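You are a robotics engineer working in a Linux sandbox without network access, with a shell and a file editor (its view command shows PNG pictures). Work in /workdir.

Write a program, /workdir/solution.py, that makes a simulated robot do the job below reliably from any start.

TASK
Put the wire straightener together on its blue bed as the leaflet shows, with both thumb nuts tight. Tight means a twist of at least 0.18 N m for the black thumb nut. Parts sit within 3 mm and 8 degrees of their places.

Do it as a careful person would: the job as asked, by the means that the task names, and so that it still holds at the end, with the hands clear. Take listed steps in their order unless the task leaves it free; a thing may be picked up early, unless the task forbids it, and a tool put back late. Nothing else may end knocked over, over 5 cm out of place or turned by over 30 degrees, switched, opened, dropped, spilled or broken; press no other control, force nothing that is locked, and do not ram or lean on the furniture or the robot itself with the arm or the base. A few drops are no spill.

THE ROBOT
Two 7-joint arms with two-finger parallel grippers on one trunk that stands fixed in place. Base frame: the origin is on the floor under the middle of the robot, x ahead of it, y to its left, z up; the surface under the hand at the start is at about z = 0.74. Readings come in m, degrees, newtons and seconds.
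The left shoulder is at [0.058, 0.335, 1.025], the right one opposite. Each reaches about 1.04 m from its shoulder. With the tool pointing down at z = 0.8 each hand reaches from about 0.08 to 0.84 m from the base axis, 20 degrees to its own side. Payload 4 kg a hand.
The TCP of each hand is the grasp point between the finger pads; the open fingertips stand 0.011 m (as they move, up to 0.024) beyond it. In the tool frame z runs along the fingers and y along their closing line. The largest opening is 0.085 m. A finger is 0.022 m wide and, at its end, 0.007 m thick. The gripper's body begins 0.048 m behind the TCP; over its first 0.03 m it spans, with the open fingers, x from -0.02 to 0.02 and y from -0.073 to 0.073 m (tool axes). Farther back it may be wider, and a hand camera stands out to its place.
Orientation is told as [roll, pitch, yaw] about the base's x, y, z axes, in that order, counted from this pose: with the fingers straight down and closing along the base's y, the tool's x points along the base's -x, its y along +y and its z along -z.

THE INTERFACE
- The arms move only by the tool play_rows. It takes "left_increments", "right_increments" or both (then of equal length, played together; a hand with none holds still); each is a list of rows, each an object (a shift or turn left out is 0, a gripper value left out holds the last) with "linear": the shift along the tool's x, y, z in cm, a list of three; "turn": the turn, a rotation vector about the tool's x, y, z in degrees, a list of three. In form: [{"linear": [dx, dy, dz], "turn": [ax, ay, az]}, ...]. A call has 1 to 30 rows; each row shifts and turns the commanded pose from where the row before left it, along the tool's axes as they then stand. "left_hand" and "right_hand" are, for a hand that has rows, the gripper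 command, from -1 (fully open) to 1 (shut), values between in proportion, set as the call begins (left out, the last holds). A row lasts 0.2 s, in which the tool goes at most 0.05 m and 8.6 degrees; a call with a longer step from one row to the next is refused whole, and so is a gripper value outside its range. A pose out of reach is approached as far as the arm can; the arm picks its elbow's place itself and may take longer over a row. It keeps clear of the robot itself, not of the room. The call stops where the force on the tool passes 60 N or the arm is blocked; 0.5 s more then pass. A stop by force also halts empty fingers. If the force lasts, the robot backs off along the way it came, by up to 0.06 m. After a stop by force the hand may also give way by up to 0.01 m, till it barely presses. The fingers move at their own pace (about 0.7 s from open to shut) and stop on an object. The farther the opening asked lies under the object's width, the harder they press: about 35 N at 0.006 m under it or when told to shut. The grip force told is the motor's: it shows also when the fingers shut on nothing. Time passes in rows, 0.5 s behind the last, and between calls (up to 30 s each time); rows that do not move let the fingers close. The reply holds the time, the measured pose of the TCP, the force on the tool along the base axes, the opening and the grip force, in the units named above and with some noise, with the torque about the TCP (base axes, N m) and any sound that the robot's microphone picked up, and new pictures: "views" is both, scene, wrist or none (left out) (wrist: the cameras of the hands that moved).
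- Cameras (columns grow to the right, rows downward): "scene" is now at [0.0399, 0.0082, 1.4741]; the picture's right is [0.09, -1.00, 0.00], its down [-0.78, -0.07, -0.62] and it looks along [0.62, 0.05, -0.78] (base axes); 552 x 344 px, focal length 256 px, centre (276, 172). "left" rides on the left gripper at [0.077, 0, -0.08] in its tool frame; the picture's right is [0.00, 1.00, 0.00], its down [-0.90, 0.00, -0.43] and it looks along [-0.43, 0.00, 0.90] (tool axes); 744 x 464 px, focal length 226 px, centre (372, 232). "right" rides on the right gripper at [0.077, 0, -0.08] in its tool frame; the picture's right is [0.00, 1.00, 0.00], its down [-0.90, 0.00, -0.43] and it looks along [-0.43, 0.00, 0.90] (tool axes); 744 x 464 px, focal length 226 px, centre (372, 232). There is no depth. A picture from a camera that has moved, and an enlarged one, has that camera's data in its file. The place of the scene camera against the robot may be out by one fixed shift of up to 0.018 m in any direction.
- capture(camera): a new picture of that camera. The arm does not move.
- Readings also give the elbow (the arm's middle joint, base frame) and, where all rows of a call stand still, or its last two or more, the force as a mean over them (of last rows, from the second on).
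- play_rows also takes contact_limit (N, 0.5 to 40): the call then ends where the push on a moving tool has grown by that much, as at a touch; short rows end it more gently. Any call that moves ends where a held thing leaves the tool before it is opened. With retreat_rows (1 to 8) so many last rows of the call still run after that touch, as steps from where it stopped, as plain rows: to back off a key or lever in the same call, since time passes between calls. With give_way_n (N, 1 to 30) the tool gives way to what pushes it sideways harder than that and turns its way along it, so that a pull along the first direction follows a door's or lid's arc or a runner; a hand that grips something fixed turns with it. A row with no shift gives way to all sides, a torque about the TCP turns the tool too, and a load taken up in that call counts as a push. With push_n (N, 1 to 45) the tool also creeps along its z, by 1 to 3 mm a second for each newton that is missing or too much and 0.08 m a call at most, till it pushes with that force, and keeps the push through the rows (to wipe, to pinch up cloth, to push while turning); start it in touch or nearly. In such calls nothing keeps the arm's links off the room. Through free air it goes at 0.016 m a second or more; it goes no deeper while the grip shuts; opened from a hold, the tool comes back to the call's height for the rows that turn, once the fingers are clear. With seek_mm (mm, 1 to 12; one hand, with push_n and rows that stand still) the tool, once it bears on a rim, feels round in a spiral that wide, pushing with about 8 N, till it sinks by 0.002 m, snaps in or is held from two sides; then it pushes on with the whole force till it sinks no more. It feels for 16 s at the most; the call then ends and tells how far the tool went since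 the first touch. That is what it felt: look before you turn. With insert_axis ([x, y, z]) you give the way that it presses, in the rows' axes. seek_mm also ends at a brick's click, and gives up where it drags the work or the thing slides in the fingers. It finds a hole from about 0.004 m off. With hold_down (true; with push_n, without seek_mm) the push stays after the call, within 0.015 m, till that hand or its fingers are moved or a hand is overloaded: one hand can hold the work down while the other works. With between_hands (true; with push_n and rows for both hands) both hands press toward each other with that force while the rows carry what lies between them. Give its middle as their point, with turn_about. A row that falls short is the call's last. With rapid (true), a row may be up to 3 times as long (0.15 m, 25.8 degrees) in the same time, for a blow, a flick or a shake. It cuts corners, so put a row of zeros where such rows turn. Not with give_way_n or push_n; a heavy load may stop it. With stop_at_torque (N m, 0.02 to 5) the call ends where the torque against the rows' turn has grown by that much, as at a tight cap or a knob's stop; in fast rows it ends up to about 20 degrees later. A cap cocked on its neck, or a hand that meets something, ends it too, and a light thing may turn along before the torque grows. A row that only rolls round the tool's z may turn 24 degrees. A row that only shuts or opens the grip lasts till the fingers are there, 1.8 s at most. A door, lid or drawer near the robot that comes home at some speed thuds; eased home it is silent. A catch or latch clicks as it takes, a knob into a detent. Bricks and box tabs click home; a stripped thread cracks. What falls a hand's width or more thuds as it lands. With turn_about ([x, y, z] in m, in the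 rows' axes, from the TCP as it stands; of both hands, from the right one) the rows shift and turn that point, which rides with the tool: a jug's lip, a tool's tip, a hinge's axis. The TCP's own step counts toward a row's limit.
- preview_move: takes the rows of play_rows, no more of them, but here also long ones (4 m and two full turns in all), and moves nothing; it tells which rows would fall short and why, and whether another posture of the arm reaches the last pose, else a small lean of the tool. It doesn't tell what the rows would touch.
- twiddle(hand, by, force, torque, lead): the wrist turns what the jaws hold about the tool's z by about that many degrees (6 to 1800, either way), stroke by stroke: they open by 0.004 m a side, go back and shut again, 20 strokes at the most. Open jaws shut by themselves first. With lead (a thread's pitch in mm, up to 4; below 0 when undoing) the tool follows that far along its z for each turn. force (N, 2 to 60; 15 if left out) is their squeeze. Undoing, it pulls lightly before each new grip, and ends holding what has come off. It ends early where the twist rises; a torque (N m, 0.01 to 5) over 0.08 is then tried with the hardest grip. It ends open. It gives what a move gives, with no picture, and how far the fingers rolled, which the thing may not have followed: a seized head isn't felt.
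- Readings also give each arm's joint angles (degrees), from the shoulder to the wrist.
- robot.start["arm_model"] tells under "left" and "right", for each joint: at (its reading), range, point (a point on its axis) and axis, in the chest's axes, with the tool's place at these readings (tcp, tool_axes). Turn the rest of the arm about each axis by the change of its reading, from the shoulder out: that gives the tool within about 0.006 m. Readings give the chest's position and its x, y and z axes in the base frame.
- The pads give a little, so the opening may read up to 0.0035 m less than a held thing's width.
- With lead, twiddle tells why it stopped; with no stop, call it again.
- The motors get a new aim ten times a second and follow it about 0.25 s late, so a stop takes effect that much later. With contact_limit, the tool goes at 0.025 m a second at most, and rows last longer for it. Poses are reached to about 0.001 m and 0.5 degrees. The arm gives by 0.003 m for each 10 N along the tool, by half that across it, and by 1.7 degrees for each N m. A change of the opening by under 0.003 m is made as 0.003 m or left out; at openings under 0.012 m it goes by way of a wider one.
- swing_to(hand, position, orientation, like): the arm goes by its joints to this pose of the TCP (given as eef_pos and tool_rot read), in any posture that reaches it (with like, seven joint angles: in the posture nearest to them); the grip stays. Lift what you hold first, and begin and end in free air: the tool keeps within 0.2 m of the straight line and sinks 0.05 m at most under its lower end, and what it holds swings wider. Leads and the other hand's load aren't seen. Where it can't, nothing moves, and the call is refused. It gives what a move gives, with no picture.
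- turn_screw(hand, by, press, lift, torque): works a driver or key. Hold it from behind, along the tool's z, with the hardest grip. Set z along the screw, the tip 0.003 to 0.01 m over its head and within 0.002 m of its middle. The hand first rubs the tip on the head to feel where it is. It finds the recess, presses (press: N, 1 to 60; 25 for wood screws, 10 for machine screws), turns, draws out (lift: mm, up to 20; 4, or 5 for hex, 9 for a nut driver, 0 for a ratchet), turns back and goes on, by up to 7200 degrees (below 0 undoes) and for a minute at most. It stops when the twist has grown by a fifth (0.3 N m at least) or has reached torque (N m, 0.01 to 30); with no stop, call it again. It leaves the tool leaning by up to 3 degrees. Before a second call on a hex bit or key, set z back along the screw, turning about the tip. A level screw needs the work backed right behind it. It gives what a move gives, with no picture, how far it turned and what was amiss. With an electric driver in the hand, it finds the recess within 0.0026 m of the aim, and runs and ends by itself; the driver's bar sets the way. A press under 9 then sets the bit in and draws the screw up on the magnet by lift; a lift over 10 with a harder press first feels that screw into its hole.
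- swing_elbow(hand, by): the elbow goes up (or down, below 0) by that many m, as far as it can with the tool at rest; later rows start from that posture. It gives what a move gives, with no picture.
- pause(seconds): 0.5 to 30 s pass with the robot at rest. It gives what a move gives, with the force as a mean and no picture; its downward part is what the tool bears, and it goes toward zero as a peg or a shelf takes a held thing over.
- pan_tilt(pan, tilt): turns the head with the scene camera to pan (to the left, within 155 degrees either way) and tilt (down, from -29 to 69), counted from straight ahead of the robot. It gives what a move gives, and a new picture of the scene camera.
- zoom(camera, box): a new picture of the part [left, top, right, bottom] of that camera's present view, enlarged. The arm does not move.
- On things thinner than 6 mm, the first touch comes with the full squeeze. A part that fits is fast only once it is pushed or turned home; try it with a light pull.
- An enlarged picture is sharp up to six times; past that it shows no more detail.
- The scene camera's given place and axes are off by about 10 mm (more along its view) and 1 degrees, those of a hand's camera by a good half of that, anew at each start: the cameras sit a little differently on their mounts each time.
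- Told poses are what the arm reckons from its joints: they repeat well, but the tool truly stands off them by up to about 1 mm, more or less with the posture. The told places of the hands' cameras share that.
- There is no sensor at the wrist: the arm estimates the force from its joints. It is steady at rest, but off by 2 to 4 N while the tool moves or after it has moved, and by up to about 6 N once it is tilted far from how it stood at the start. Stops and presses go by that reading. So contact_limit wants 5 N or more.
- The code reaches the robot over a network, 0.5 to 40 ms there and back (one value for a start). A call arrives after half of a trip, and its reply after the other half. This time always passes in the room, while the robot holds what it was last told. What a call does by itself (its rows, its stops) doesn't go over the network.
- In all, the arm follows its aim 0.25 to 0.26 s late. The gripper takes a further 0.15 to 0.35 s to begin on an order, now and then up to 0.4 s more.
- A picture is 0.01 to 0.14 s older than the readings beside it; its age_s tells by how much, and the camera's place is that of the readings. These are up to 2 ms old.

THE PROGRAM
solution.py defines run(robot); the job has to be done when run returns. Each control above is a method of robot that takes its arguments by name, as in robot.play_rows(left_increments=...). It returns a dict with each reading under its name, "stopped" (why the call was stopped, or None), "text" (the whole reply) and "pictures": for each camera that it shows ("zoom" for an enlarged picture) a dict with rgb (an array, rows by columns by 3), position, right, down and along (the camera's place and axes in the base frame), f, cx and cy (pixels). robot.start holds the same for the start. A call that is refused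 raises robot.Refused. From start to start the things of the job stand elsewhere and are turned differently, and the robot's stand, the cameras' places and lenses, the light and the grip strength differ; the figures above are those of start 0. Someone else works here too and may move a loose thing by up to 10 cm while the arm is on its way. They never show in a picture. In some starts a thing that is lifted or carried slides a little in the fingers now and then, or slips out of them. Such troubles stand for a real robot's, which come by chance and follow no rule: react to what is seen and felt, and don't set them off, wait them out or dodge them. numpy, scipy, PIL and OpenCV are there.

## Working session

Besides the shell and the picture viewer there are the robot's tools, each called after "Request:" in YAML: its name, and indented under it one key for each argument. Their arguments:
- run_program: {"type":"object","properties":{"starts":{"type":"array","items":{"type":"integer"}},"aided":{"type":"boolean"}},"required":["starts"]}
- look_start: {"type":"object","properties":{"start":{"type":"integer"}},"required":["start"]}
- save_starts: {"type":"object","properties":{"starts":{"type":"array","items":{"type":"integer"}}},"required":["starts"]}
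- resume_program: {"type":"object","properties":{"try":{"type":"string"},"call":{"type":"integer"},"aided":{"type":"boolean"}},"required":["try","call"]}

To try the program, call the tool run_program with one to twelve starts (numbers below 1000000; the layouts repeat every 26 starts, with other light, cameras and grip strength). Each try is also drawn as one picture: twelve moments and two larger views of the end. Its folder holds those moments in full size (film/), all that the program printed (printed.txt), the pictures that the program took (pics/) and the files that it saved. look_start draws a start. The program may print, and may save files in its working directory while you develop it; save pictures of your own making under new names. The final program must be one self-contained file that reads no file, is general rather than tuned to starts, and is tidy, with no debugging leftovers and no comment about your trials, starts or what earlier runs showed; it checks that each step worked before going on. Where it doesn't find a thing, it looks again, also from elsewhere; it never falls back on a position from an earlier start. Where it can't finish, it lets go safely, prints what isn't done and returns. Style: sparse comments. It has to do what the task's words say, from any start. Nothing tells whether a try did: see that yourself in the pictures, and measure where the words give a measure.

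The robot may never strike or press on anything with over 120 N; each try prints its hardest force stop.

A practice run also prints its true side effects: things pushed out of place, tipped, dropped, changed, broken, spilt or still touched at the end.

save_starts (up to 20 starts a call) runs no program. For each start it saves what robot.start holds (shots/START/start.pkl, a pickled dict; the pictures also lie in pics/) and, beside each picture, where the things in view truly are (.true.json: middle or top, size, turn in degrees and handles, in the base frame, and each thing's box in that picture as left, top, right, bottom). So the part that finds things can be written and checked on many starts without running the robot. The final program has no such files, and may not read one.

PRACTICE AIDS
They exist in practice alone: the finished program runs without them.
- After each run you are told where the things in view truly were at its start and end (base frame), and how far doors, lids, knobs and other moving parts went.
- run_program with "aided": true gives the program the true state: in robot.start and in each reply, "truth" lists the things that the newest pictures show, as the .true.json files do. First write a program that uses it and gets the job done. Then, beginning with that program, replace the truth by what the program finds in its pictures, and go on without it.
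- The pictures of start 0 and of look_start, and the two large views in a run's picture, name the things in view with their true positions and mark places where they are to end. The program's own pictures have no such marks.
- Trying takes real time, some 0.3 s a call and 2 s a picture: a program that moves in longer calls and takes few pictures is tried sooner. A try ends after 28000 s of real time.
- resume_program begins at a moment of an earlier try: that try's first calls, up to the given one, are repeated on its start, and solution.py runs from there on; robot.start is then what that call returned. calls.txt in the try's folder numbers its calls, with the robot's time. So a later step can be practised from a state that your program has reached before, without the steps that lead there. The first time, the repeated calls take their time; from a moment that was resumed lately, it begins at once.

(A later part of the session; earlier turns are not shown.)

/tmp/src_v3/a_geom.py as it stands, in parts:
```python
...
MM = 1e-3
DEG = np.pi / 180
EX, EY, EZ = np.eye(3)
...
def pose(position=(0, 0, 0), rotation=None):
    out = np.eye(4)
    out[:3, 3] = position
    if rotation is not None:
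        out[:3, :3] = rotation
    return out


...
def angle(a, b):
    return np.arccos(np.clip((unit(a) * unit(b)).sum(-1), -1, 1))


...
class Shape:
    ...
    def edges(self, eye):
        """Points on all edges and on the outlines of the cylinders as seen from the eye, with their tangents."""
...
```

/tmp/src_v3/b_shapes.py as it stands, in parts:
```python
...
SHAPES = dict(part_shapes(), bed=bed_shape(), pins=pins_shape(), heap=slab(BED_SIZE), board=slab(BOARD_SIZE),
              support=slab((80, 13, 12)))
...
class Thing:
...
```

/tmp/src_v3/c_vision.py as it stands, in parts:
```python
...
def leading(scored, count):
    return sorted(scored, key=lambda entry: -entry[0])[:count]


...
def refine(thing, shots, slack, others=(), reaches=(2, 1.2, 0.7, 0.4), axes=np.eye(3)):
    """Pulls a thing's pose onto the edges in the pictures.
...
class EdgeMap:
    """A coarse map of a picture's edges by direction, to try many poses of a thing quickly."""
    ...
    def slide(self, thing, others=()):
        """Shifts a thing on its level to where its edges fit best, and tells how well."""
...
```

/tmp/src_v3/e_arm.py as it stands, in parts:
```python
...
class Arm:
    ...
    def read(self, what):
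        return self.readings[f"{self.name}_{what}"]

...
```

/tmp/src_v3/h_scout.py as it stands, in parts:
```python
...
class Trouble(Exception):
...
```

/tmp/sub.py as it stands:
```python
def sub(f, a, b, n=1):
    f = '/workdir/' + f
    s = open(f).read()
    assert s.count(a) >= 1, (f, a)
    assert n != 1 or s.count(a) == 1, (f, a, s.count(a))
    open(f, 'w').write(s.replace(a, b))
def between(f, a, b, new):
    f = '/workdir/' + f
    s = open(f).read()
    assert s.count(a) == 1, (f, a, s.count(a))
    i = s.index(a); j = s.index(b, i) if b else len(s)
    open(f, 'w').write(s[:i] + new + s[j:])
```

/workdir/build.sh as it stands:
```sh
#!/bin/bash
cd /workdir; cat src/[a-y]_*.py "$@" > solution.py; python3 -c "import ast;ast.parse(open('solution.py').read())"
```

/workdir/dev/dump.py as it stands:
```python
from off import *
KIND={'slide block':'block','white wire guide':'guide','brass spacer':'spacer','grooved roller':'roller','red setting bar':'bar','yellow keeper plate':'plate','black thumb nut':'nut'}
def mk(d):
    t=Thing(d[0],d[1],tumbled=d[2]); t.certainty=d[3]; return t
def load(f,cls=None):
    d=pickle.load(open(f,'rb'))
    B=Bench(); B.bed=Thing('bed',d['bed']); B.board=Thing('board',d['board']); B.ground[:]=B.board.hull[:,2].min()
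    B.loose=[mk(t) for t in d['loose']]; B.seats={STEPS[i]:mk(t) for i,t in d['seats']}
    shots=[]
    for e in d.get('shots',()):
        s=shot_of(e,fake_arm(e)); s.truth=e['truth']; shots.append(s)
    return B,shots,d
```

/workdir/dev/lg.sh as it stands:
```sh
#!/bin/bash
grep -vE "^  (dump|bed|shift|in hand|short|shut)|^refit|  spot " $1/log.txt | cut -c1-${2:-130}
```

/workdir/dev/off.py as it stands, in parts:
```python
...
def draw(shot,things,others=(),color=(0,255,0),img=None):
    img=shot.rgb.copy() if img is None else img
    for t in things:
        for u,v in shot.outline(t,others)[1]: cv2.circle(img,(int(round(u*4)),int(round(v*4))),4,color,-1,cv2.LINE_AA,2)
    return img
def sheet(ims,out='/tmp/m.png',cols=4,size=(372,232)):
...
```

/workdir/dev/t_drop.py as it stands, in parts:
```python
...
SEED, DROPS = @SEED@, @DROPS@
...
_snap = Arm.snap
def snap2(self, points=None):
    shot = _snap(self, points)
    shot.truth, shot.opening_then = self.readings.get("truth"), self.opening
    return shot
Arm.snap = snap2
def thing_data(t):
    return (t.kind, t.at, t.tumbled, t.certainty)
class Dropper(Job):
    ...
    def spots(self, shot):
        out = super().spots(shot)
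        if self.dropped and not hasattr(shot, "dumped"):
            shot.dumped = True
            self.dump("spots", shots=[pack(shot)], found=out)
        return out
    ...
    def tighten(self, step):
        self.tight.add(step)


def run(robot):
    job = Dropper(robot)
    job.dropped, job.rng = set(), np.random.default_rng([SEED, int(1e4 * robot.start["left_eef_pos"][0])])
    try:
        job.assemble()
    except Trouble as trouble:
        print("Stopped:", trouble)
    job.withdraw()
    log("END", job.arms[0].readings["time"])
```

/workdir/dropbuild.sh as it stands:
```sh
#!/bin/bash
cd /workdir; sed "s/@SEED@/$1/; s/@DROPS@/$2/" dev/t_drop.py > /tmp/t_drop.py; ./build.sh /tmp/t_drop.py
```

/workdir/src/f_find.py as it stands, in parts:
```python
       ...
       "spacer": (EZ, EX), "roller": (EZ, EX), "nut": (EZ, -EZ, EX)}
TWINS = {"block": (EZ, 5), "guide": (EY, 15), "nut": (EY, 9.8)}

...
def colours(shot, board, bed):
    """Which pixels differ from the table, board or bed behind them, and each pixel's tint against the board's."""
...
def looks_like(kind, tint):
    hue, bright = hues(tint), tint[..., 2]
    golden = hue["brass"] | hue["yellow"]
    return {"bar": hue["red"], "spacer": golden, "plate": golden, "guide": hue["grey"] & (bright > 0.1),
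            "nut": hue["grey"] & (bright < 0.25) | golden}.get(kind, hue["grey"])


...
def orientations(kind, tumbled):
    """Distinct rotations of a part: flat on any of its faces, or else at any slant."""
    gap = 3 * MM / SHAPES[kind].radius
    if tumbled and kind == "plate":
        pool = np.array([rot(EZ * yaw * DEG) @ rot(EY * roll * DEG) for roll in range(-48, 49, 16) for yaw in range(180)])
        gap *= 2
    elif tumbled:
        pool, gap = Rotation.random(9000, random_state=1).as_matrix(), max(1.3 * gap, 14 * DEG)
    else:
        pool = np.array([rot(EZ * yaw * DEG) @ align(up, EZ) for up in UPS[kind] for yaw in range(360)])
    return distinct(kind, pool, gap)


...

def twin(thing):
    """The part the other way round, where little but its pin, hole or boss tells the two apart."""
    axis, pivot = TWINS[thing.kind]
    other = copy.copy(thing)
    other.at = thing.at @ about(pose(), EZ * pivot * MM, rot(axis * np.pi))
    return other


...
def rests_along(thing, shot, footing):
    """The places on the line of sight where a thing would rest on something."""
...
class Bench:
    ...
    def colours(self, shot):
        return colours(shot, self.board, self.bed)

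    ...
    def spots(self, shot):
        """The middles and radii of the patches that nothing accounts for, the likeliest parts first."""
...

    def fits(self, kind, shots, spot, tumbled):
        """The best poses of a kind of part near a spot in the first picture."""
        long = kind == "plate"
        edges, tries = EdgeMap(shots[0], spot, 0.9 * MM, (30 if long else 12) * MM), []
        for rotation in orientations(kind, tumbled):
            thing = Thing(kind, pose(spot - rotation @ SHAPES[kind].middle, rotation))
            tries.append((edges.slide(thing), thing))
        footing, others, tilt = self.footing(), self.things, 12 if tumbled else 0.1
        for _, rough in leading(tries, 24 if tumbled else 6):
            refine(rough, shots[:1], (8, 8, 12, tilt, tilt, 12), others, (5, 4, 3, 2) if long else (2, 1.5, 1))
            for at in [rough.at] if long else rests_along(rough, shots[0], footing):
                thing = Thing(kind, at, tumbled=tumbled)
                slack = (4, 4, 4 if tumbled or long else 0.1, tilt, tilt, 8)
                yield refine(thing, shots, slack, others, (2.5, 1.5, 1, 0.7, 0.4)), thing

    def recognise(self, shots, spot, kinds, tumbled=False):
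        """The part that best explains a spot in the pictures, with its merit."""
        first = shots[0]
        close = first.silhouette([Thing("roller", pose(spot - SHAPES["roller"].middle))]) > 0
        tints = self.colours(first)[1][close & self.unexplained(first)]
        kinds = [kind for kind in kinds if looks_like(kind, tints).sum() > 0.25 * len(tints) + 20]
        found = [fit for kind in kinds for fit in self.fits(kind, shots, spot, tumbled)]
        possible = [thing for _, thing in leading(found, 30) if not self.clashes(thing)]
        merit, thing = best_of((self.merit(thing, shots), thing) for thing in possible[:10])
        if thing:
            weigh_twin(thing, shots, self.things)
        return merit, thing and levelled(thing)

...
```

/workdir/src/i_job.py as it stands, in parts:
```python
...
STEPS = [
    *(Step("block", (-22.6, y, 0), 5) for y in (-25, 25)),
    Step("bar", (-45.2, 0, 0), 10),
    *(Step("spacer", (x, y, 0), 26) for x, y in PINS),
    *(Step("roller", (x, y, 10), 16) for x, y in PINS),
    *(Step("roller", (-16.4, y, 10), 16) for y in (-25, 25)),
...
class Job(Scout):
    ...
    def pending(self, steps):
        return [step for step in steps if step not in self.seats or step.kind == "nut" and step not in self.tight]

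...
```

View /tmp/m.png

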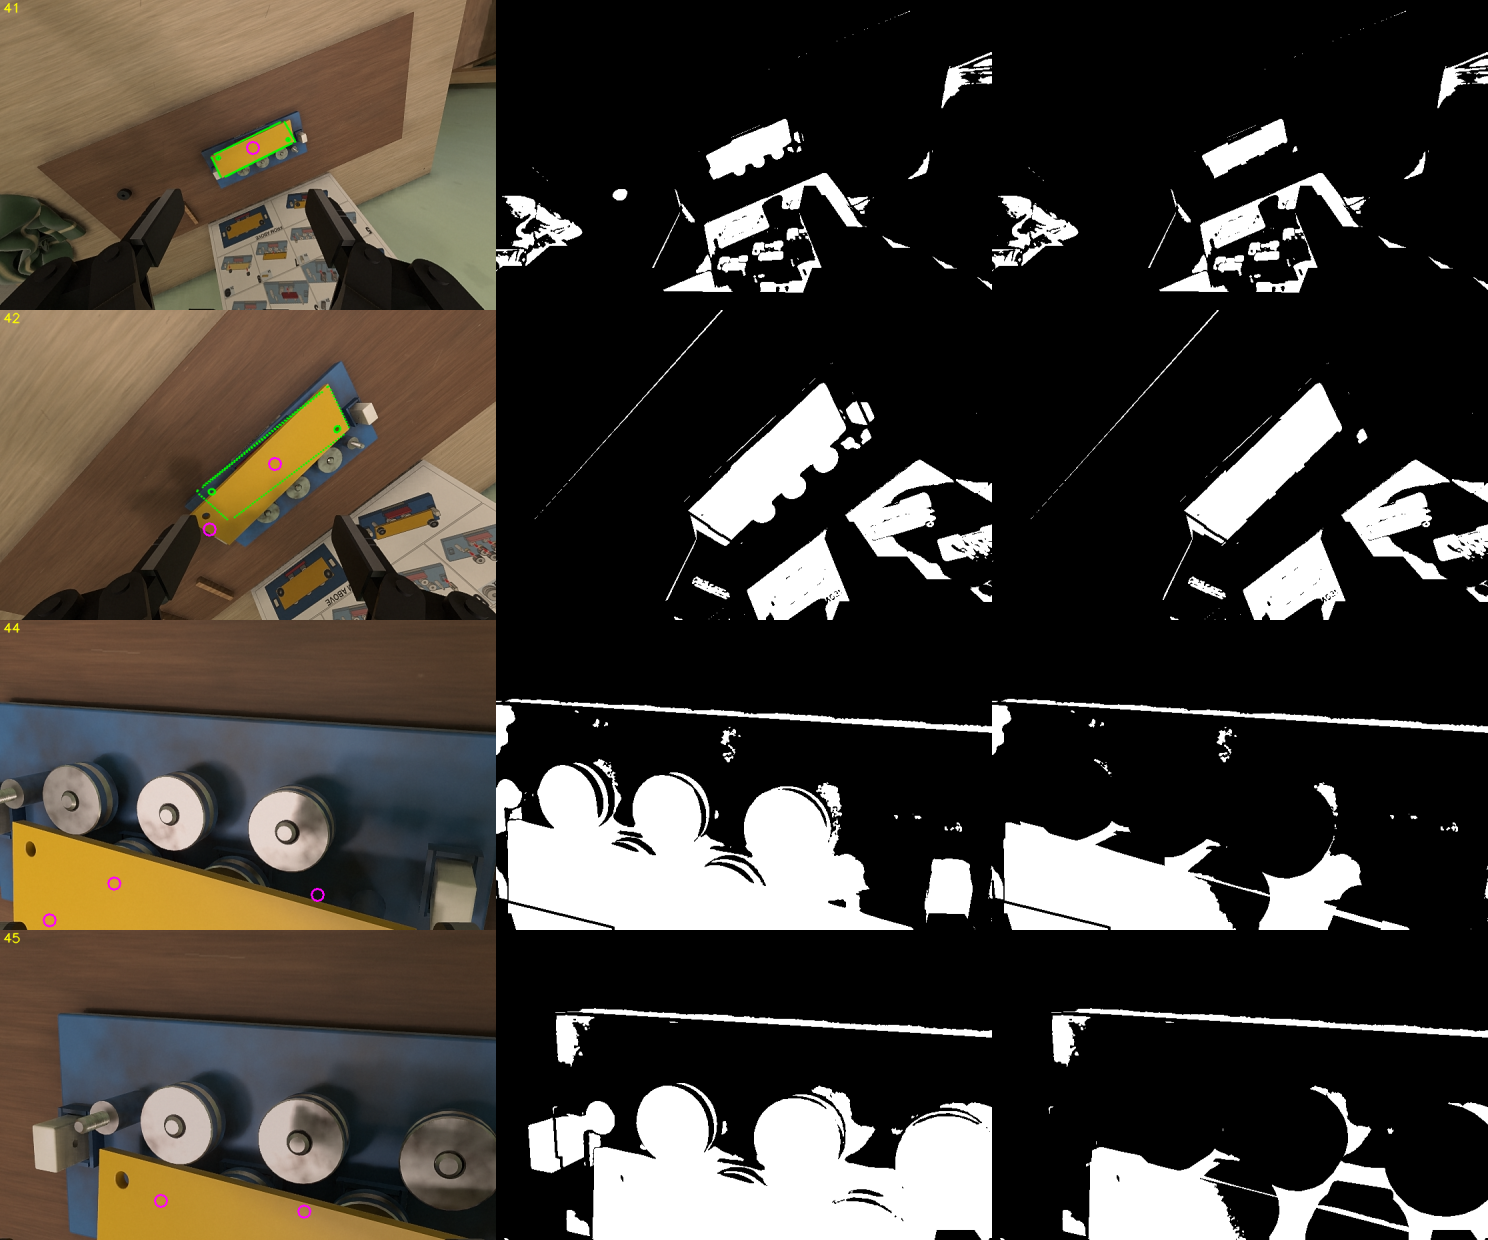

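```bash
cd /workdir && cat > /tmp/ed.py <<'E'
exec(open('/tmp/sub.py').read())
between('src/f_find.py','''    if tumbled and kind == "plate":''','''        pool, gap = Rotation''','''    if tumbled:
''')
between('src/f_find.py','''    def fits(self, kind''','''    def recognise(''','''    def fits(self, kind, shots, spot, tumbled):
        """The best poses of a kind of small part near a spot in the first picture."""
        footing, others, tilt = self.footing(), self.things, 12 if tumbled else 0.1
        tries = placings(EdgeMap(shots[0], spot, 0.9 * MM, 12 * MM), kind, spot, tumbled)
        for _, rough in leading(tries, 24 if tumbled else 6):
            refine(rough, shots[:1], (8, 8, 12, tilt, tilt, 12), others, (2, 1.5, 1))
            for at in rests_along(rough, shots[0], footing):
                thing = Thing(kind, at, tumbled=tumbled)
                yield refine(thing, shots, (4, 4, 4 if tumbled else 0.1, tilt, tilt, 8), others, FINE), thing

    def plate_fits(self, kind, shots, spot, tumbled):
        """The best poses of the plate, which is first drawn to the outline of its colour."""
        stencils, tilt = [copy.copy(shot) for shot in shots], 12 if tumbled else 0.1
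        for stencil, shot in zip(stencils, shots):
            yellow = np.float32(looks_like(kind, self.colours(shot)[1]))
            stencil.tone = cv2.GaussianBlur(np.dstack([yellow] * 3), (0, 0), 1)
        for _, thing in leading(placings(EdgeMap(stencils[0], spot, 2 * MM, 30 * MM), kind, spot, False), 6):
            refine(thing, stencils, (30, 30, 30, tilt, tilt, 12), (), (25, 18, 12, 8, 5, 3, 2))
            thing.tumbled = tumbled
            yield refine(thing, shots, (4, 4, 4, tilt, tilt, 8), self.things, FINE), thing

''')
sub('src/f_find.py','''        found = [fit for kind in kinds for fit in self.fits(kind, shots, spot, tumbled)]''','''        found = [fit for kind in kinds
                 for fit in (self.plate_fits if kind == "plate" else self.fits)(kind, shots, spot, tumbled)]''')
sub('src/f_find.py','''def twin(thing):''','''def placings(edges, kind, spot, tumbled):
    """A part in each of its rotations, slid to where it fits best near a spot, with how well it does."""
    things = [Thing(kind, pose(spot - r @ SHAPES[kind].middle, r)) for r in orientations(kind, tumbled)]
    return [(edges.slide(thing), thing) for thing in things]


def twin(thing):''')
sub('src/f_find.py','''TWINS = {''','''FINE = (2.5, 1.5, 1, 0.7, 0.4)
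TWINS = {''')
sub('src/i_job.py','others, (2.5, 1.5, 1, 0.7, 0.4))','others, FINE)')
E
python3 /tmp/ed.py; cat > /tmp/v3.py <<'E'
from dump import *
import time
ims=[]; S=[]
for n in (41,42):
    f=glob.glob(f'/workdir/runs/023_start1/d{n:03d}_*.pk')[0]
    B,shots,d=load(f); S+=shots
for sh in (S[:1],S[1:],S,S[::-1]):
    s=sh[0]; sp=B.spots(s)
    im=s.rgb.copy()
    for tb in (False,True):
        t0=time.time(); m,t=B.recognise(sh,sp[0][0],['plate'],tb); print(len(sh),m,t and (t.centre,angle(t.at[:3,2],EZ)/DEG),time.time()-t0)
    if t: draw(s,[t],img=im)
    ims+= [(im,str(n))]
sheet(ims,'/tmp/m.png',2,(744,464))
E
/tmp/py /tmp/v3.py; cd dev; timeout 560 python3 e4.py 0 2 4 6 8 11
```

```text
1 0.6831467084659683 (array([0.68045324, 0.05237275, 0.8031727 ]), np.float64(0.029256586262215938)) 1.7389225959777832
1 0.7647050553618048 (array([0.67978071, 0.05418139, 0.8048374 ]), np.float64(5.947020227631547)) 0.8331987857818604
1 0.586927320279848 (array([0.67855154, 0.04731752, 0.81082705]), np.float64(0.023010578114447185)) 1.0497007369995117
1 0.9157138363535406 (array([0.67821645, 0.05497609, 0.8092616 ]), np.float64(9.264852846274625)) 1.4405081272125244
2 0.5361657346375259 (array([0.67832459, 0.04896798, 0.80845811]), np.float64(0.06267049329716305)) 2.557704210281372
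2 0.833321237998428 (array([0.67821651, 0.05484218, 0.80921822]), np.float64(8.968052621841267)) 2.3987510204315186
2 0.5361727539724078 (array([0.67832475, 0.0489667 , 0.80845836]), np.float64(0.06242747835782728)) 2.325216770172119
2 0.833338855503366 (array([0.67821699, 0.05484267, 0.80921811]), np.float64(8.969874533883786)) 2.0527944564819336
11 14 of 16 35 s low: [] 
   WRONG [0.49  0.062]  roller m0.24 true slide block 50 err [10.  2. 11.] ?[ 0.76 -0.11] ?[ 0.72 -0.23] ?[ 0.67 -0.4 ] ?[ 0.59 -0.41] ?[ 0.69 -0.44] ?[ 0.59 -0.42] ?[0.61 0.23] ?[0.6 0.1] ?[0.7  0.23] ?[0.74 0.18] ?[0.6  0.05] ?[0.61 0.18]
8 0 of 0 1 s low: [] ?[ 0.47 -0.06] ?[0.57 0.1 ] ?[0.61 0.17] ?[ 0.59 -0.34] ?[0.8  0.08] ?[ 0.75 -0.03] ?[ 0.79 -0.09] ?[ 0.68 -0.33] ?[ 0.77 -0.25] ?[ 0.46 -0.13] ?[ 0.84 -0.25] ?[ 0.76 -0.03] ?[ 0.79 -0.09] ?[ 0.59 -0.34] ?[ 0.75 -0.32] ?[ 0.68 -0.32] ?[0.66 0.06] ?[ 0.65 -0.55] ?[ 0.47 -0.14] ?[ 0.47 -0.07] ?[ 0.48 -0.05] ?[0.72 0.39] ?[0.61 0.17] ?[0.7  0.34] ?[0.57 0.1 ] ?[0.68 0.25] ?[0.78 0.25] ?[ 0.6  -0.06] ?[0.79 0.08] ?[ 0.5  -0.07] ?[0.6  0.05] ?[ 0.5  -0.08]
0 9 of 16 25 s low: [] 
   WRONG [ 0.534 -0.159]  guide m0.78 true white wire guide 0 err [ 1. -0.  1.] ?[ 0.71 -0.2 ] ?[ 0.69 -0.35] ?[ 0.65 -0.54] ?[ 0.54 -0.51] ?[ 0.54 -0.52] ?[0.56 0.13] ?[ 0.61 -0.1 ]
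2 10 of 16 21 s low: [] 
   false [ 0.707 -0.15 ]  spacer m0.17  ?[ 0.69 -0.28] ?[ 0.59 -0.06] ?[0.59 0.09] ?[0.59 0.07] ?[0.57 0.07] ?[0.56 0.1 ] ?[ 0.79 -0.14] ?[ 0.65 -0.49] ?[0.56 0.18] ?[0.55 0.12] 
   false [0.774 0.372]  roller m0.62  ?[ 0.61 -0.05] ?[ 0.6  -0.05]
4 14 of 15 50 s low: [] 
   WRONG [ 0.432 -0.067]  guide m0.56 true white wire guide 0 err [ 3.  1. 18.] ?[ 0.7  -0.21] ?[ 0.59 -0.44] 
   false [ 0.78  -0.217]  block m0.12  ?[ 0.65 -0.54] 
   false [ 0.829 -0.21 ]  block m0.18  ?[ 0.53 -0.52] ?[ 0.54 -0.51] ?[0.56 0.13] ?[0.65 0.02] 
   false [0.775 0.262]  spacer m0.35  ?[0.64 0.04] ?[ 0.61 -0.1 ]
6 14 of 15 40 s low: [] 
   false [0.74 0.02]  spacer m0.66  ?[ 0.71 -0.25] ?[ 0.69 -0.38] ?[0.6  0.06] ?[0.6  0.07] ?[0.74 0.02] 
   false [ 0.798 -0.27 ]  None m0.00  ?[ 0.57 -0.52] ?[ 0.44 -0.05] 
   WRONG [ 0.782 -0.3  ]  nut m0.32 true black thumb nut 53 err [ 1.  0. -4.]
```

```bash
cd /workdir && cat > /tmp/ed.py <<'E'
exec(open('/tmp/sub.py').read())
sub('dev/t_drop.py','''    shot = _snap(self, points)
''','''    shot = _snap(self, points)
    self.readings["snaps"] = self.readings.get("snaps", 0) + 1
    if self.readings["snaps"] == (450 if DROPS else 300):
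        raise Trouble("too many pictures")
''')
sub('dev/t_drop.py','if self.dropped and not hasattr','if not hasattr')
sub('dev/t_drop.py','''        self.tight.add(step)
''','''        self.tight.add(step) if DROPS else super().tighten(step)
''')
sub('dev/t_drop.py','''job.arms[0].readings["time"])''','''job.arms[0].readings["time"], job.arms[0].readings["snaps"], "pending", len(job.pending(STEPS)))''')
E
python3 /tmp/ed.py; ./dropbuild.sh 0 "()"
```

```text
(no output)
```

Request:
run_program:
  starts: [3,4,6,11]
  aided: true

```text
start 3: the program ran to its end; ended at 1641 s after 504 calls; force stops 0; side effects: none; picture: runs/024_start3/film.png
truly, at the start (base frame, m): slide block middle [0.563, 0.057, 0.771], turned 28.0 degrees; white wire guide middle [0.574, 0.126, 0.773], turned 145.0 degrees; slide block middle [0.581, 0.291, 0.771], turned 85.0 degrees; white wire guide middle [0.563, -0.13, 0.773], turned -35.0 degrees; brass spacer middle [0.75, 0.235, 0.763], turned -79.0 degrees; brass spacer middle [0.685, 0.321, 0.763], turned 86.0 degrees; brass spacer middle [0.765, 0.342, 0.763], turned -64.0 degrees; grooved roller middle [0.763, 0.165, 0.765], turned -130.0 degrees; grooved roller middle [0.827, 0.336, 0.755], turned 94.0 degrees; grooved roller middle [0.745, 0.437, 0.765], turned -81.0 degrees; grooved roller middle [0.798, 0.455, 0.765], turned 141.0 degrees; grooved roller middle [0.639, 0.456, 0.765], turned 35.0 degrees; red setting bar middle [0.772, 0.094, 0.771], turned 55.0 degrees; yellow keeper plate middle [0.75, -0.23, 0.773], turned -90.0 degrees; black thumb nut middle [0.651, -0.237, 0.766], turned 0.0 degrees; black thumb nut middle [0.642, -0.369, 0.766], turned -145.0 degrees
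truly, at the end (base frame, m): slide block middle [0.632, 0.035, 0.788], turned -90.0 degrees; white wire guide middle [0.655, 0.17, 0.79], turned -90.0 degrees; slide block middle [0.632, 0.085, 0.788], turned -90.0 degrees; white wire guide middle [0.655, -0.05, 0.79], turned 90.0 degrees; brass spacer middle [0.672, 0.11, 0.78], turned -149.0 degrees; grooved roller middle [0.672, 0.01, 0.792], turned -160.0 degrees; grooved roller middle [0.638, 0.035, 0.792], turned 151.0 degrees; grooved roller middle [0.672, 0.06, 0.792], turned 98.0 degrees; grooved roller middle [0.639, 0.085, 0.792], turned 141.0 degrees; grooved roller middle [0.672, 0.11, 0.792], turned 5.0 degrees; red setting bar middle [0.609, 0.06, 0.788], turned 90.0 degrees; yellow keeper plate middle [0.656, 0.059, 0.804], turned -90.0 degrees; black thumb nut middle [0.672, 0.141, 0.815], turned 103.0 degrees; black thumb nut middle [0.638, -0.021, 0.815], turned -172.0 degrees; green cloth middle [0.642, -0.562, 0.759], its own corners [[0.74, -0.643, 0.741], [0.651, -0.503, 0.744], [0.685, -0.471, 0.758], [0.51, -0.664, 0.741]], 31% lying open

start 4: the program ran to its end; ended at 1519 s after 429 calls; force stops 0; side effects: none; picture: runs/024_start4/film.png
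truly, at the start (base frame, m): slide block middle [0.529, 0.21, 0.771], turned -90.0 degrees; white wire guide middle [0.437, -0.065, 0.755], turned 11.0 degrees; slide block middle [0.529, 0.275, 0.771], turned -90.0 degrees; white wire guide middle [0.474, -0.222, 0.773], turned 1.0 degrees; brass spacer middle [0.724, -0.105, 0.763], turned -6.0 degrees; brass spacer middle [0.57, 0.268, 0.763], turned 87.0 degrees; grooved roller middle [0.715, 0.101, 0.765], turned -75.0 degrees; grooved roller middle [0.745, 0.231, 0.765], turned -45.0 degrees; grooved roller middle [0.655, 0.375, 0.765], turned -113.0 degrees; grooved roller middle [0.732, 0.384, 0.765], turned -81.0 degrees; grooved roller middle [0.679, 0.23, 0.765], turned 178.0 degrees; red setting bar middle [0.764, -0.096, 0.771], turned -89.0 degrees; yellow keeper plate middle [0.7, -0.28, 0.773], turned -90.0 degrees; black thumb nut middle [0.69, -0.41, 0.766], turned 174.0 degrees; black thumb nut middle [0.64, -0.3, 0.766], turned 134.0 degrees; blue straightener bed middle [0.605, 0.01, 0.788], turned -90.0 degrees
truly, at the end (base frame, m): slide block middle [0.582, -0.016, 0.788], turned -90.0 degrees; white wire guide middle [0.605, 0.12, 0.79], turned -91.0 degrees; slide block middle [0.582, 0.035, 0.788], turned -90.0 degrees; brass spacer middle [0.622, -0.04, 0.78], turned -5.0 degrees; brass spacer middle [0.622, 0.01, 0.78], turned -38.0 degrees; brass spacer middle [0.623, 0.06, 0.78], turned 75.0 degrees; grooved roller middle [0.622, -0.04, 0.792], turned 165.0 degrees; grooved roller middle [0.622, 0.01, 0.792], turned -124.0 degrees; grooved roller middle [0.588, 0.035, 0.792], turned -10.0 degrees; grooved roller middle [0.622, 0.06, 0.792], turned 115.0 degrees; grooved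 roller middle [0.589, -0.016, 0.792], turned 178.0 degrees; red setting bar middle [0.559, 0.01, 0.788], turned -90.0 degrees; yellow keeper plate middle [0.605, 0.009, 0.804], turned 90.0 degrees; black thumb nut middle [0.588, -0.071, 0.815], turned 148.0 degrees; black thumb nut middle [0.622, 0.091, 0.815], turned -151.0 degrees; green cloth middle [0.592, -0.612, 0.759], its own corners [[0.69, -0.693, 0.741], [0.601, -0.553, 0.744], [0.635, -0.521, 0.758], [0.46, -0.714, 0.741]], 31% lying open

start 6: the program ran to its end; ended at 1755 s after 596 calls; force stops 0; side effects: none; picture: runs/024_start6/film.png
truly, at the start (base frame, m): slide block middle [0.518, 0.101, 0.771], turned -170.0 degrees; white wire guide middle [0.406, -0.097, 0.746], turned -71.0 degrees; slide block middle [0.534, 0.263, 0.771], turned -82.0 degrees; white wire guide middle [0.498, -0.138, 0.773], turned 35.0 degrees; brass spacer middle [0.665, 0.274, 0.763], turned -4.0 degrees; brass spacer middle [0.675, 0.388, 0.763], turned -79.0 degrees; grooved roller middle [0.718, -0.054, 0.765], turned 24.0 degrees; grooved roller middle [0.602, 0.353, 0.765], turned 169.0 degrees; grooved roller middle [0.65, 0.205, 0.765], turned -134.0 degrees; grooved roller middle [0.57, 0.134, 0.765], turned -117.0 degrees; grooved roller middle [0.75, 0.287, 0.765], turned 158.0 degrees; red setting bar middle [0.727, -0.115, 0.771], turned 24.0 degrees; yellow keeper plate middle [0.7, -0.33, 0.773], turned -90.0 degrees; black thumb nut middle [0.776, -0.3, 0.752], turned 154.0 degrees; black thumb nut middle [0.627, -0.425, 0.766], turned -47.0 degrees; blue straightener bed middle [0.605, -0.04, 0.788], turned -90.0 degrees
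truly, at the end (base frame, m): slide block middle [0.582, -0.065, 0.788], turned -90.0 degrees; white wire guide middle [0.605, -0.15, 0.79], turned 90.0 degrees; slide block middle [0.582, -0.015, 0.788], turned -90.0 degrees; white wire guide middle [0.605, 0.07, 0.79], turned -90.0 degrees; brass spacer middle [0.622, 0.01, 0.78], turned -51.0 degrees; grooved roller middle [0.622, -0.09, 0.792], turned -54.0 degrees; grooved roller middle [0.622, 0.01, 0.792], turned 125.0 degrees; grooved roller middle [0.622, -0.04, 0.792], turned -90.0 degrees; grooved roller middle [0.589, -0.066, 0.792], turned -26.0 degrees; grooved roller middle [0.589, -0.015, 0.792], turned 139.0 degrees; red setting bar middle [0.56, -0.04, 0.788], turned 90.0 degrees; yellow keeper plate middle [0.604, -0.04, 0.804], turned -90.0 degrees; black thumb nut middle [0.622, 0.041, 0.815], turned 48.0 degrees; black thumb nut middle [0.588, -0.121, 0.815], turned -57.0 degrees; green cloth middle [0.593, -0.662, 0.759], its own corners [[0.691, -0.742, 0.741], [0.601, -0.603, 0.744], [0.635, -0.571, 0.758], [0.461, -0.764, 0.741]], 31% lying open

start 11: the program ran to its end; ended at 1872 s after 612 calls; force stops 0; side effects: none; picture: runs/024_start11/film.png
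truly, at the start (base frame, m): slide block middle [0.483, 0.062, 0.764], turned -67.0 degrees; white wire guide middle [0.594, -0.13, 0.773], turned 70.0 degrees; slide block middle [0.577, 0.452, 0.771], turned 160.0 degrees; white wire guide middle [0.524, -0.091, 0.773], turned -108.0 degrees; brass spacer middle [0.716, 0.323, 0.763], turned 82.0 degrees; brass spacer middle [0.662, 0.476, 0.763], turned -25.0 degrees; brass spacer middle [0.758, 0.49, 0.763], turned 120.0 degrees; grooved roller middle [0.643, 0.27, 0.765], turned -134.0 degrees; grooved roller middle [0.731, 0.444, 0.765], turned 96.0 degrees; grooved roller middle [0.701, 0.531, 0.765], turned -141.0 degrees; grooved roller middle [0.826, 0.474, 0.757], turned -93.0 degrees; grooved roller middle [0.803, 0.378, 0.765], turned -179.0 degrees; red setting bar middle [0.757, 0.16, 0.771], turned -84.0 degrees; yellow keeper plate middle [0.75, -0.18, 0.773], turned -90.0 degrees; black thumb nut middle [0.661, -0.154, 0.766], turned -162.0 degrees; black thumb nut middle [0.601, -0.253, 0.766], turned -6.0 degrees
truly, at the end (base frame, m): slide block middle [0.632, 0.135, 0.788], turned -90.0 degrees; white wire guide middle [0.655, 0.001, 0.79], turned 90.0 degrees; slide block middle [0.632, 0.086, 0.788], turned -90.0 degrees; white wire guide middle [0.655, 0.22, 0.79], turned -89.0 degrees; grooved roller middle [0.672, 0.06, 0.792], turned -93.0 degrees; grooved roller middle [0.672, 0.11, 0.792], turned -23.0 degrees; grooved roller middle [0.672, 0.16, 0.792], turned 58.0 degrees; grooved roller middle [0.638, 0.135, 0.792], turned 105.0 degrees; grooved roller middle [0.639, 0.085, 0.792], turned 151.0 degrees; red setting bar middle [0.609, 0.111, 0.788], turned -90.0 degrees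; yellow keeper plate middle [0.738, 0.053, 0.769], turned -90.0 degrees; black thumb nut middle [0.661, -0.154, 0.766], turned -162.0 degrees; black thumb nut middle [0.601, -0.253, 0.766], turned -6.0 degrees; green cloth middle [0.643, -0.512, 0.759], its own corners [[0.741, -0.592, 0.741], [0.651, -0.453, 0.744], [0.685, -0.421, 0.758], [0.511, -0.614, 0.741]], 31% lying open
Stopped: a plate could not be fitted
```

```bash
cd /workdir; dev/lg.sh runs/024_start11 150 | head -150
```

```text
cal right 6 [656.36, 110.45, 774.91]
cal left 6 [655.31, 110.71, 774.88]
  study 2 [493.0, 62.0, 746.0] block 0.2 block 0.29 131.98
  study 3 [493.0, 62.0, 746.0] block 0.18 block 0.24 150.14
  blank [622.0, -14.0, 764.0]
  blank [755.0, -177.0, 764.0]
  blank [833.0, 316.0, 746.0]
  study 2 [845.0, 473.0, 746.0] block 0.18 roller 0.31 59.98
  study 3 [845.0, 473.0, 746.0] block 0.17 roller 0.3 39.63
  blank [671.0, -404.0, 746.0]
  study 2 [588.0, -404.0, 746.0] block 0.14 block 0.21 102.69
  study 3 [588.0, -404.0, 746.0] block 0.13 block 0.19 102.67
  blank [588.0, -423.0, 746.0]
  GO left None [1.47, -1.45, 0.23] 0.39 [21.2, 49.4, -64.3, 50.5, 32.6, 103.9, 111.3]
  blank [600.0, 107.0, 764.0]
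  blank [600.0, 88.0, 764.0]
  study 2 [492.0, 62.0, 746.0] block 0.13 block 0.31 144.6
  study 3 [492.0, 62.0, 746.0] block 0.11 block 0.26 145.48
  blank [490.0, 20.0, 746.0]
  blank [653.0, 209.0, 782.0]
  blank [655.0, 224.0, 782.0]
  blank [721.0, 552.0, 746.0]
  blank [901.0, -103.0, 746.0]
  study 2 [588.0, -405.0, 746.0] block 0.15 block 0.24 113.99
  study 3 [588.0, -405.0, 746.0] block 0.14 block 0.18 114.07
  study 2 [585.0, -406.0, 746.0] block 0.16 block 0.16 89.99
  study 3 [585.0, -406.0, 746.0] block 0.16 block 0.15 90.0
  study 2 [740.0, 721.0, 746.0] block 0.12 block 0.14 109.47
  study 3 [740.0, 721.0, 746.0] block 0.11 block 0.15 70.63
  blank [612.0, 755.0, 746.0]
  blank [685.0, 781.0, 746.0]
  blank [584.0, 775.0, 746.0]
  blank [566.0, 785.0, 746.0]
survey 691.4 ['block']
block (-22.6, -25, 0) t 691.4 at [577.0, 452.0, 770.0] left cost 0.88 True lean 0.0 0.0
  seated block 0.88 0.71 [0.19, 0.05, 0.07] [-0.44, -0.42, 0.74]
  study 2 [493.0, 61.0, 746.0] block 0.23 block 0.32 143.15
  study 3 [493.0, 61.0, 746.0] block 0.2 block 0.31 143.06
block (-22.6, 25, 0) t 761.6 at [491.0, 61.0, 753.0] left cost 17.03 False lean 32.0 30.0
  SLID? 0.35 0.55
  down [0.42, 1.17, 0.19] None
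  study 2 [427.0, 0.0, 746.0] block 0.21 block 0.73 143.09
block (-22.6, 25, 0) t 839.9 at [433.0, 3.0, 748.0] left cost 16.49 False lean 23.0 30.0
  down [0.79, 0.11, 0.49] None
block (-22.6, 25, 0) t 890.3 at [417.0, 92.0, 757.0] right cost 9.73 False lean 51.0 39.0
  GO right None [-5.65, 33.44, 52.89] 92.3 [11.0, 37.9, -31.2, 114.2, 176.5, -13.0, 174.3]
  SLID? 0.71 0.86
  down [-0.69, -0.16, -0.64] None
block (-22.6, 25, 0) t 962.0 at [414.0, 1.0, 752.0] left cost 1.69 True lean 0.0 0.0
  UNTANGLE right [15.2, 15.2, 53.6, 104.6, 166.8, -66.7, -37.4]
  -> [-9.4, 12.0, 21.8, 103.6, -4.6, 65.3, 132.8]
  seated block 0.89 0.67 [0.31, -0.09, 0.16] [-0.18, -0.55, 0.97]
bar (-45.2, 0, 0) t 1005.1 at [757.0, 161.0, 770.0] left cost 0.67 True lean 10.0 9.0
  seated bar 0.65 1.0 [-0.12, 0.3, 0.05] [-0.52, -0.07, 0.01]
spacer (17, -50, 0) t 1029.0 at [716.0, 324.0, 762.0] left cost 0.77 True lean 0.0 0.0
  seated spacer 0.9 1.0 [0.17, 0.31, -0.09] [0.01, 0.6, 0.0]
spacer (17, 0, 0) t 1057.5 at [661.0, 476.0, 762.0] left cost 0.73 True lean 0.0 0.0
  seated spacer 0.9 1.0 [0.13, -0.16, -0.17] [0.08, 0.64, 0.01]
spacer (17, 50, 0) t 1083.5 at [758.0, 490.0, 762.0] left cost 1.12 True lean 0.0 0.0
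  seated spacer 0.82 1.0 [0.04, -0.33, -0.11] [0.73, 0.07, 0.01]
roller (17, -50, 10) t 1111.1 at [643.0, 271.0, 764.0] left cost 0.21 True lean 0.0 0.0
  seated roller 0.76 1.0 [0.33, -0.29, 0.07] [0.47, 0.08, 0.01]
roller (17, 0, 10) t 1141.0 at [730.0, 444.0, 764.0] left cost 0.2 True lean 0.0 0.0
  seated roller 0.85 1.0 [0.05, 0.01, -0.03] [0.36, -0.05, 0.01]
roller (17, 50, 10) t 1176.2 at [701.0, 531.0, 764.0] left cost 0.22 True lean 0.0 0.0
  seated roller 0.78 1.0 [0.22, -0.28, -0.06] [0.38, -0.41, 0.0]
roller (-16.4, -25, 10) t 1205.7 at [802.0, 378.0, 764.0] left cost 0.91 True lean 10.0 10.0
  seated roller 0.83 1.0 [0.5, 0.05, 0.19] [-0.07, 0.31, 0.0]
roller (-16.4, 25, 10) t 1233.8 at [826.0, 474.0, 756.0] left cost 10.98 False lean 15.0 51.0
  SLID? 0.64 0.7
  down [-0.34, 0.24, -1.06] None
  study 2 [435.0, -1.0, 746.0] roller 0.37 roller 0.39 90.02
  study 3 [435.0, -1.0, 746.0] roller 0.38 roller 0.39 90.03
  GO left None [0.04, 3.45, -11.17] 5.62 [70.9, 54.2, 92.5, 65.3, -59.0, 117.4, -175.4]
roller (-16.4, 25, 10) t 1323.4 at [425.0, -4.0, 755.0] left cost 10.04 True lean 59.0 30.0
  SLID? 0.71 0.76
  seated roller 0.8 1.0 [-0.73, -0.52, 0.28] [0.13, -0.1, 0.03]
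guide (0, -110, 0) t 1356.9 at [594.0, -129.0, 772.0] right cost 0.05 True lean 0.0 0.0
  GO right None [1.03, 0.29, 2.23] 0.21 [39.3, 49.4, 36.7, 76.2, -30.6, 64.1, -22.2]
  SEEK [-2.02, -0.03, 1.43] [-0.7, -1.9, 1.6] ght hand): it sank and bears again, or i
  seated guide 0.7 0.0 [0.03, -0.05, 0.08] [-0.2, -0.68, -0.6]
  seated guide 0.76 0.44 [-0.44, 0.2, 0.37] [0.64, 0.25, 0.6]
guide (0, 110, 0) t 1408.8 at [524.0, -90.0, 772.0] left cost 0.06 True lean 0.0 0.0
  seated guide 0.84 0.47 [-0.01, -0.2, 0.44] [0.26, -0.09, 0.08]
  seated bar 0.8 1.0 [0.2, 0.13, 0.05] [-0.01, -1.15, -0.33]
  seated roller 0.62 1.0 [0.59, -0.28, -0.11] [0.18, -0.7, 0.0]
  seated roller 0.66 1.0 [0.3, 0.06, -0.12] [-0.11, -0.66, -0.01]
  seated roller 0.67 1.0 [0.22, -0.37, -0.1] [-0.09, -0.43, -0.0]
  seated roller 0.65 1.0 [0.53, -0.01, -0.03] [0.09, -0.69, -0.0]
  seated roller 0.66 1.0 [-0.17, -0.49, -0.08] [0.23, -0.7, -0.0]
  seated guide 0.85 0.49 [-0.43, 0.91, 0.46] [-1.47, -0.04, -0.43]
  seated guide 0.85 0.56 [-0.45, 0.28, 0.41] [-1.89, 0.38, -0.59]
  REVIEW []
plate (0, 0, 26.5) t 1457.3 at [750.0, -180.0, 774.0] right cost 1.53 True lean 10.0 10.0
  GO right stopped in row 17 (right hand): the held thing left the tool; the commanded pose is now the measured one [9.06, -26.4, 0.82] 0.23 [30.0, 67
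  LOST [663.9, 81.5, 846.2]
  study 2 [739.0, 40.0, 764.0] plate 0.47 plate 0.81 17.13
plate (0, 0, 26.5) t 1501.5 at [739.0, 53.0, 769.0] left cost inf True lean 53.0 50.0
  JOSTLE
  study 2 [739.0, 40.0, 764.0] plate 0.37 plate 0.72 17.69
plate (0, 0, 26.5) t 1533.1 at [739.0, 53.0, 769.0] left cost inf True lean 53.0 50.0
  JOSTLE
  study 2 [739.0, 46.0, 764.0] plate 0.32 plate 0.85 17.19
plate (0, 0, 26.5) t 1551.8 at [738.0, 53.0, 769.0] left cost inf True lean 53.0 50.0
  JOSTLE
  study 2 [738.0, 45.0, 764.0] plate 0.3 plate 0.83 17.11
plate (0, 0, 26.5) t 1571.6 at [738.0, 53.0, 769.0] left cost inf True lean 53.0 50.0
  JOSTLE
  study 2 [738.0, 45.0, 764.0] plate 0.31 plate 0.87 17.32
plate (0, 0, 26.5) t 1590.4 at [738.0, 53.0, 769.0] left cost inf True lean 52.0 50.0
  JOSTLE
  study 2 [738.0, 45.0, 764.0] plate 0.3 plate 0.85 17.2
plate (0, 0, 26.5) t 1609.7 at [738.0, 53.0, 769.0] left cost inf True lean 52.0 50.0
  JOSTLE
  study 2 [738.0, 45.0, 764.0] plate 0.31 plate 0.83 17.15
plate (0, 0, 26.5) t 1628.6 at [738.0, 53.0, 769.0] left cost inf True lean 53.0 50.0
  JOSTLE
  study 2 [738.0, 45.0, 764.0] plate 0.31 plate 0.83 17.1
plate (0, 0, 26.5) t 1646.3 at [738.0, 53.0, 769.0] left cost inf True lean 53.0 50.0
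  JOSTLE
  study 2 [739.0, 45.0, 764.0] plate 0.33 plate 0.85 17.25
plate (0, 0, 26.5) t 1664.7 at [738.0, 53.0, 769.0] left cost inf True lean 53.0 50.0
  JOSTLE
  study 2 [738.0, 45.0, 764.0] plate 0.31 plate 0.82 17.22
plate (0, 0, 26.5) t 1682.7 at [738.0, 53.0, 769.0] left cost inf True lean 52.0 50.0
  JOSTLE
  study 2 [738.0, 45.0, 764.0] plate 0.31 plate 0.8 17.15
plate (0, 0, 26.5) t 1700.8 at [738.0, 53.0, 769.0] left cost inf True lean 53.0 50.0
  JOSTLE
  study 2 [738.0, 45.0, 764.0] plate 0.3 plate 0.82 17.2
plate (0, 0, 26.5) t 1718.7 at [738.0, 53.0, 769.0] left cost inf True lean 53.0 50.0
  JOSTLE
  study 2 [738.0, 45.0, 764.0] plate 0.31 plate 0.81 17.12
plate (0, 0, 26.5) t 1738.1 at [738.0, 53.0, 769.0] left cost inf True lean 53.0 50.0
  JOSTLE
  study 2 [738.0, 45.0, 764.0] plate 0.31 plate 0.83 17.21
plate (0, 0, 26.5) t 1756.7 at [738.0, 53.0, 769.0] left cost inf True lean 53.0 50.0
  JOSTLE
  study 2 [738.0, 45.0, 764.0] plate 0.3 plate 0.79 17.13
plate (0, 0, 26.5) t 1774.7 at [738.0, 53.0, 769.0] left cost inf True lean 52.0 50.0
  JOSTLE
  study 2 [738.0, 45.0, 764.0] plate 0.33 plate 0.81 17.2
plate (0, 0, 26.5) t 1792.0 at [738.0, 53.0, 769.0] left cost inf True lean 53.0 50.0
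  JOSTLE
  study 2 [738.0, 45.0, 764.0] plate 0.32 plate 0.84 17.18
plate (0, 0, 26.5) t 1811.4 at [738.0, 53.0, 769.0] left cost inf True lean 53.0 50.0
  JOSTLE
  study 2 [739.0, 45.0, 764.0] plate 0.31 plate 0.82 17.12
plate (0, 0, 26.5) t 1829.7 at [738.0, 53.0, 769.0] left cost inf True lean 52.0 50.0
  JOSTLE
```

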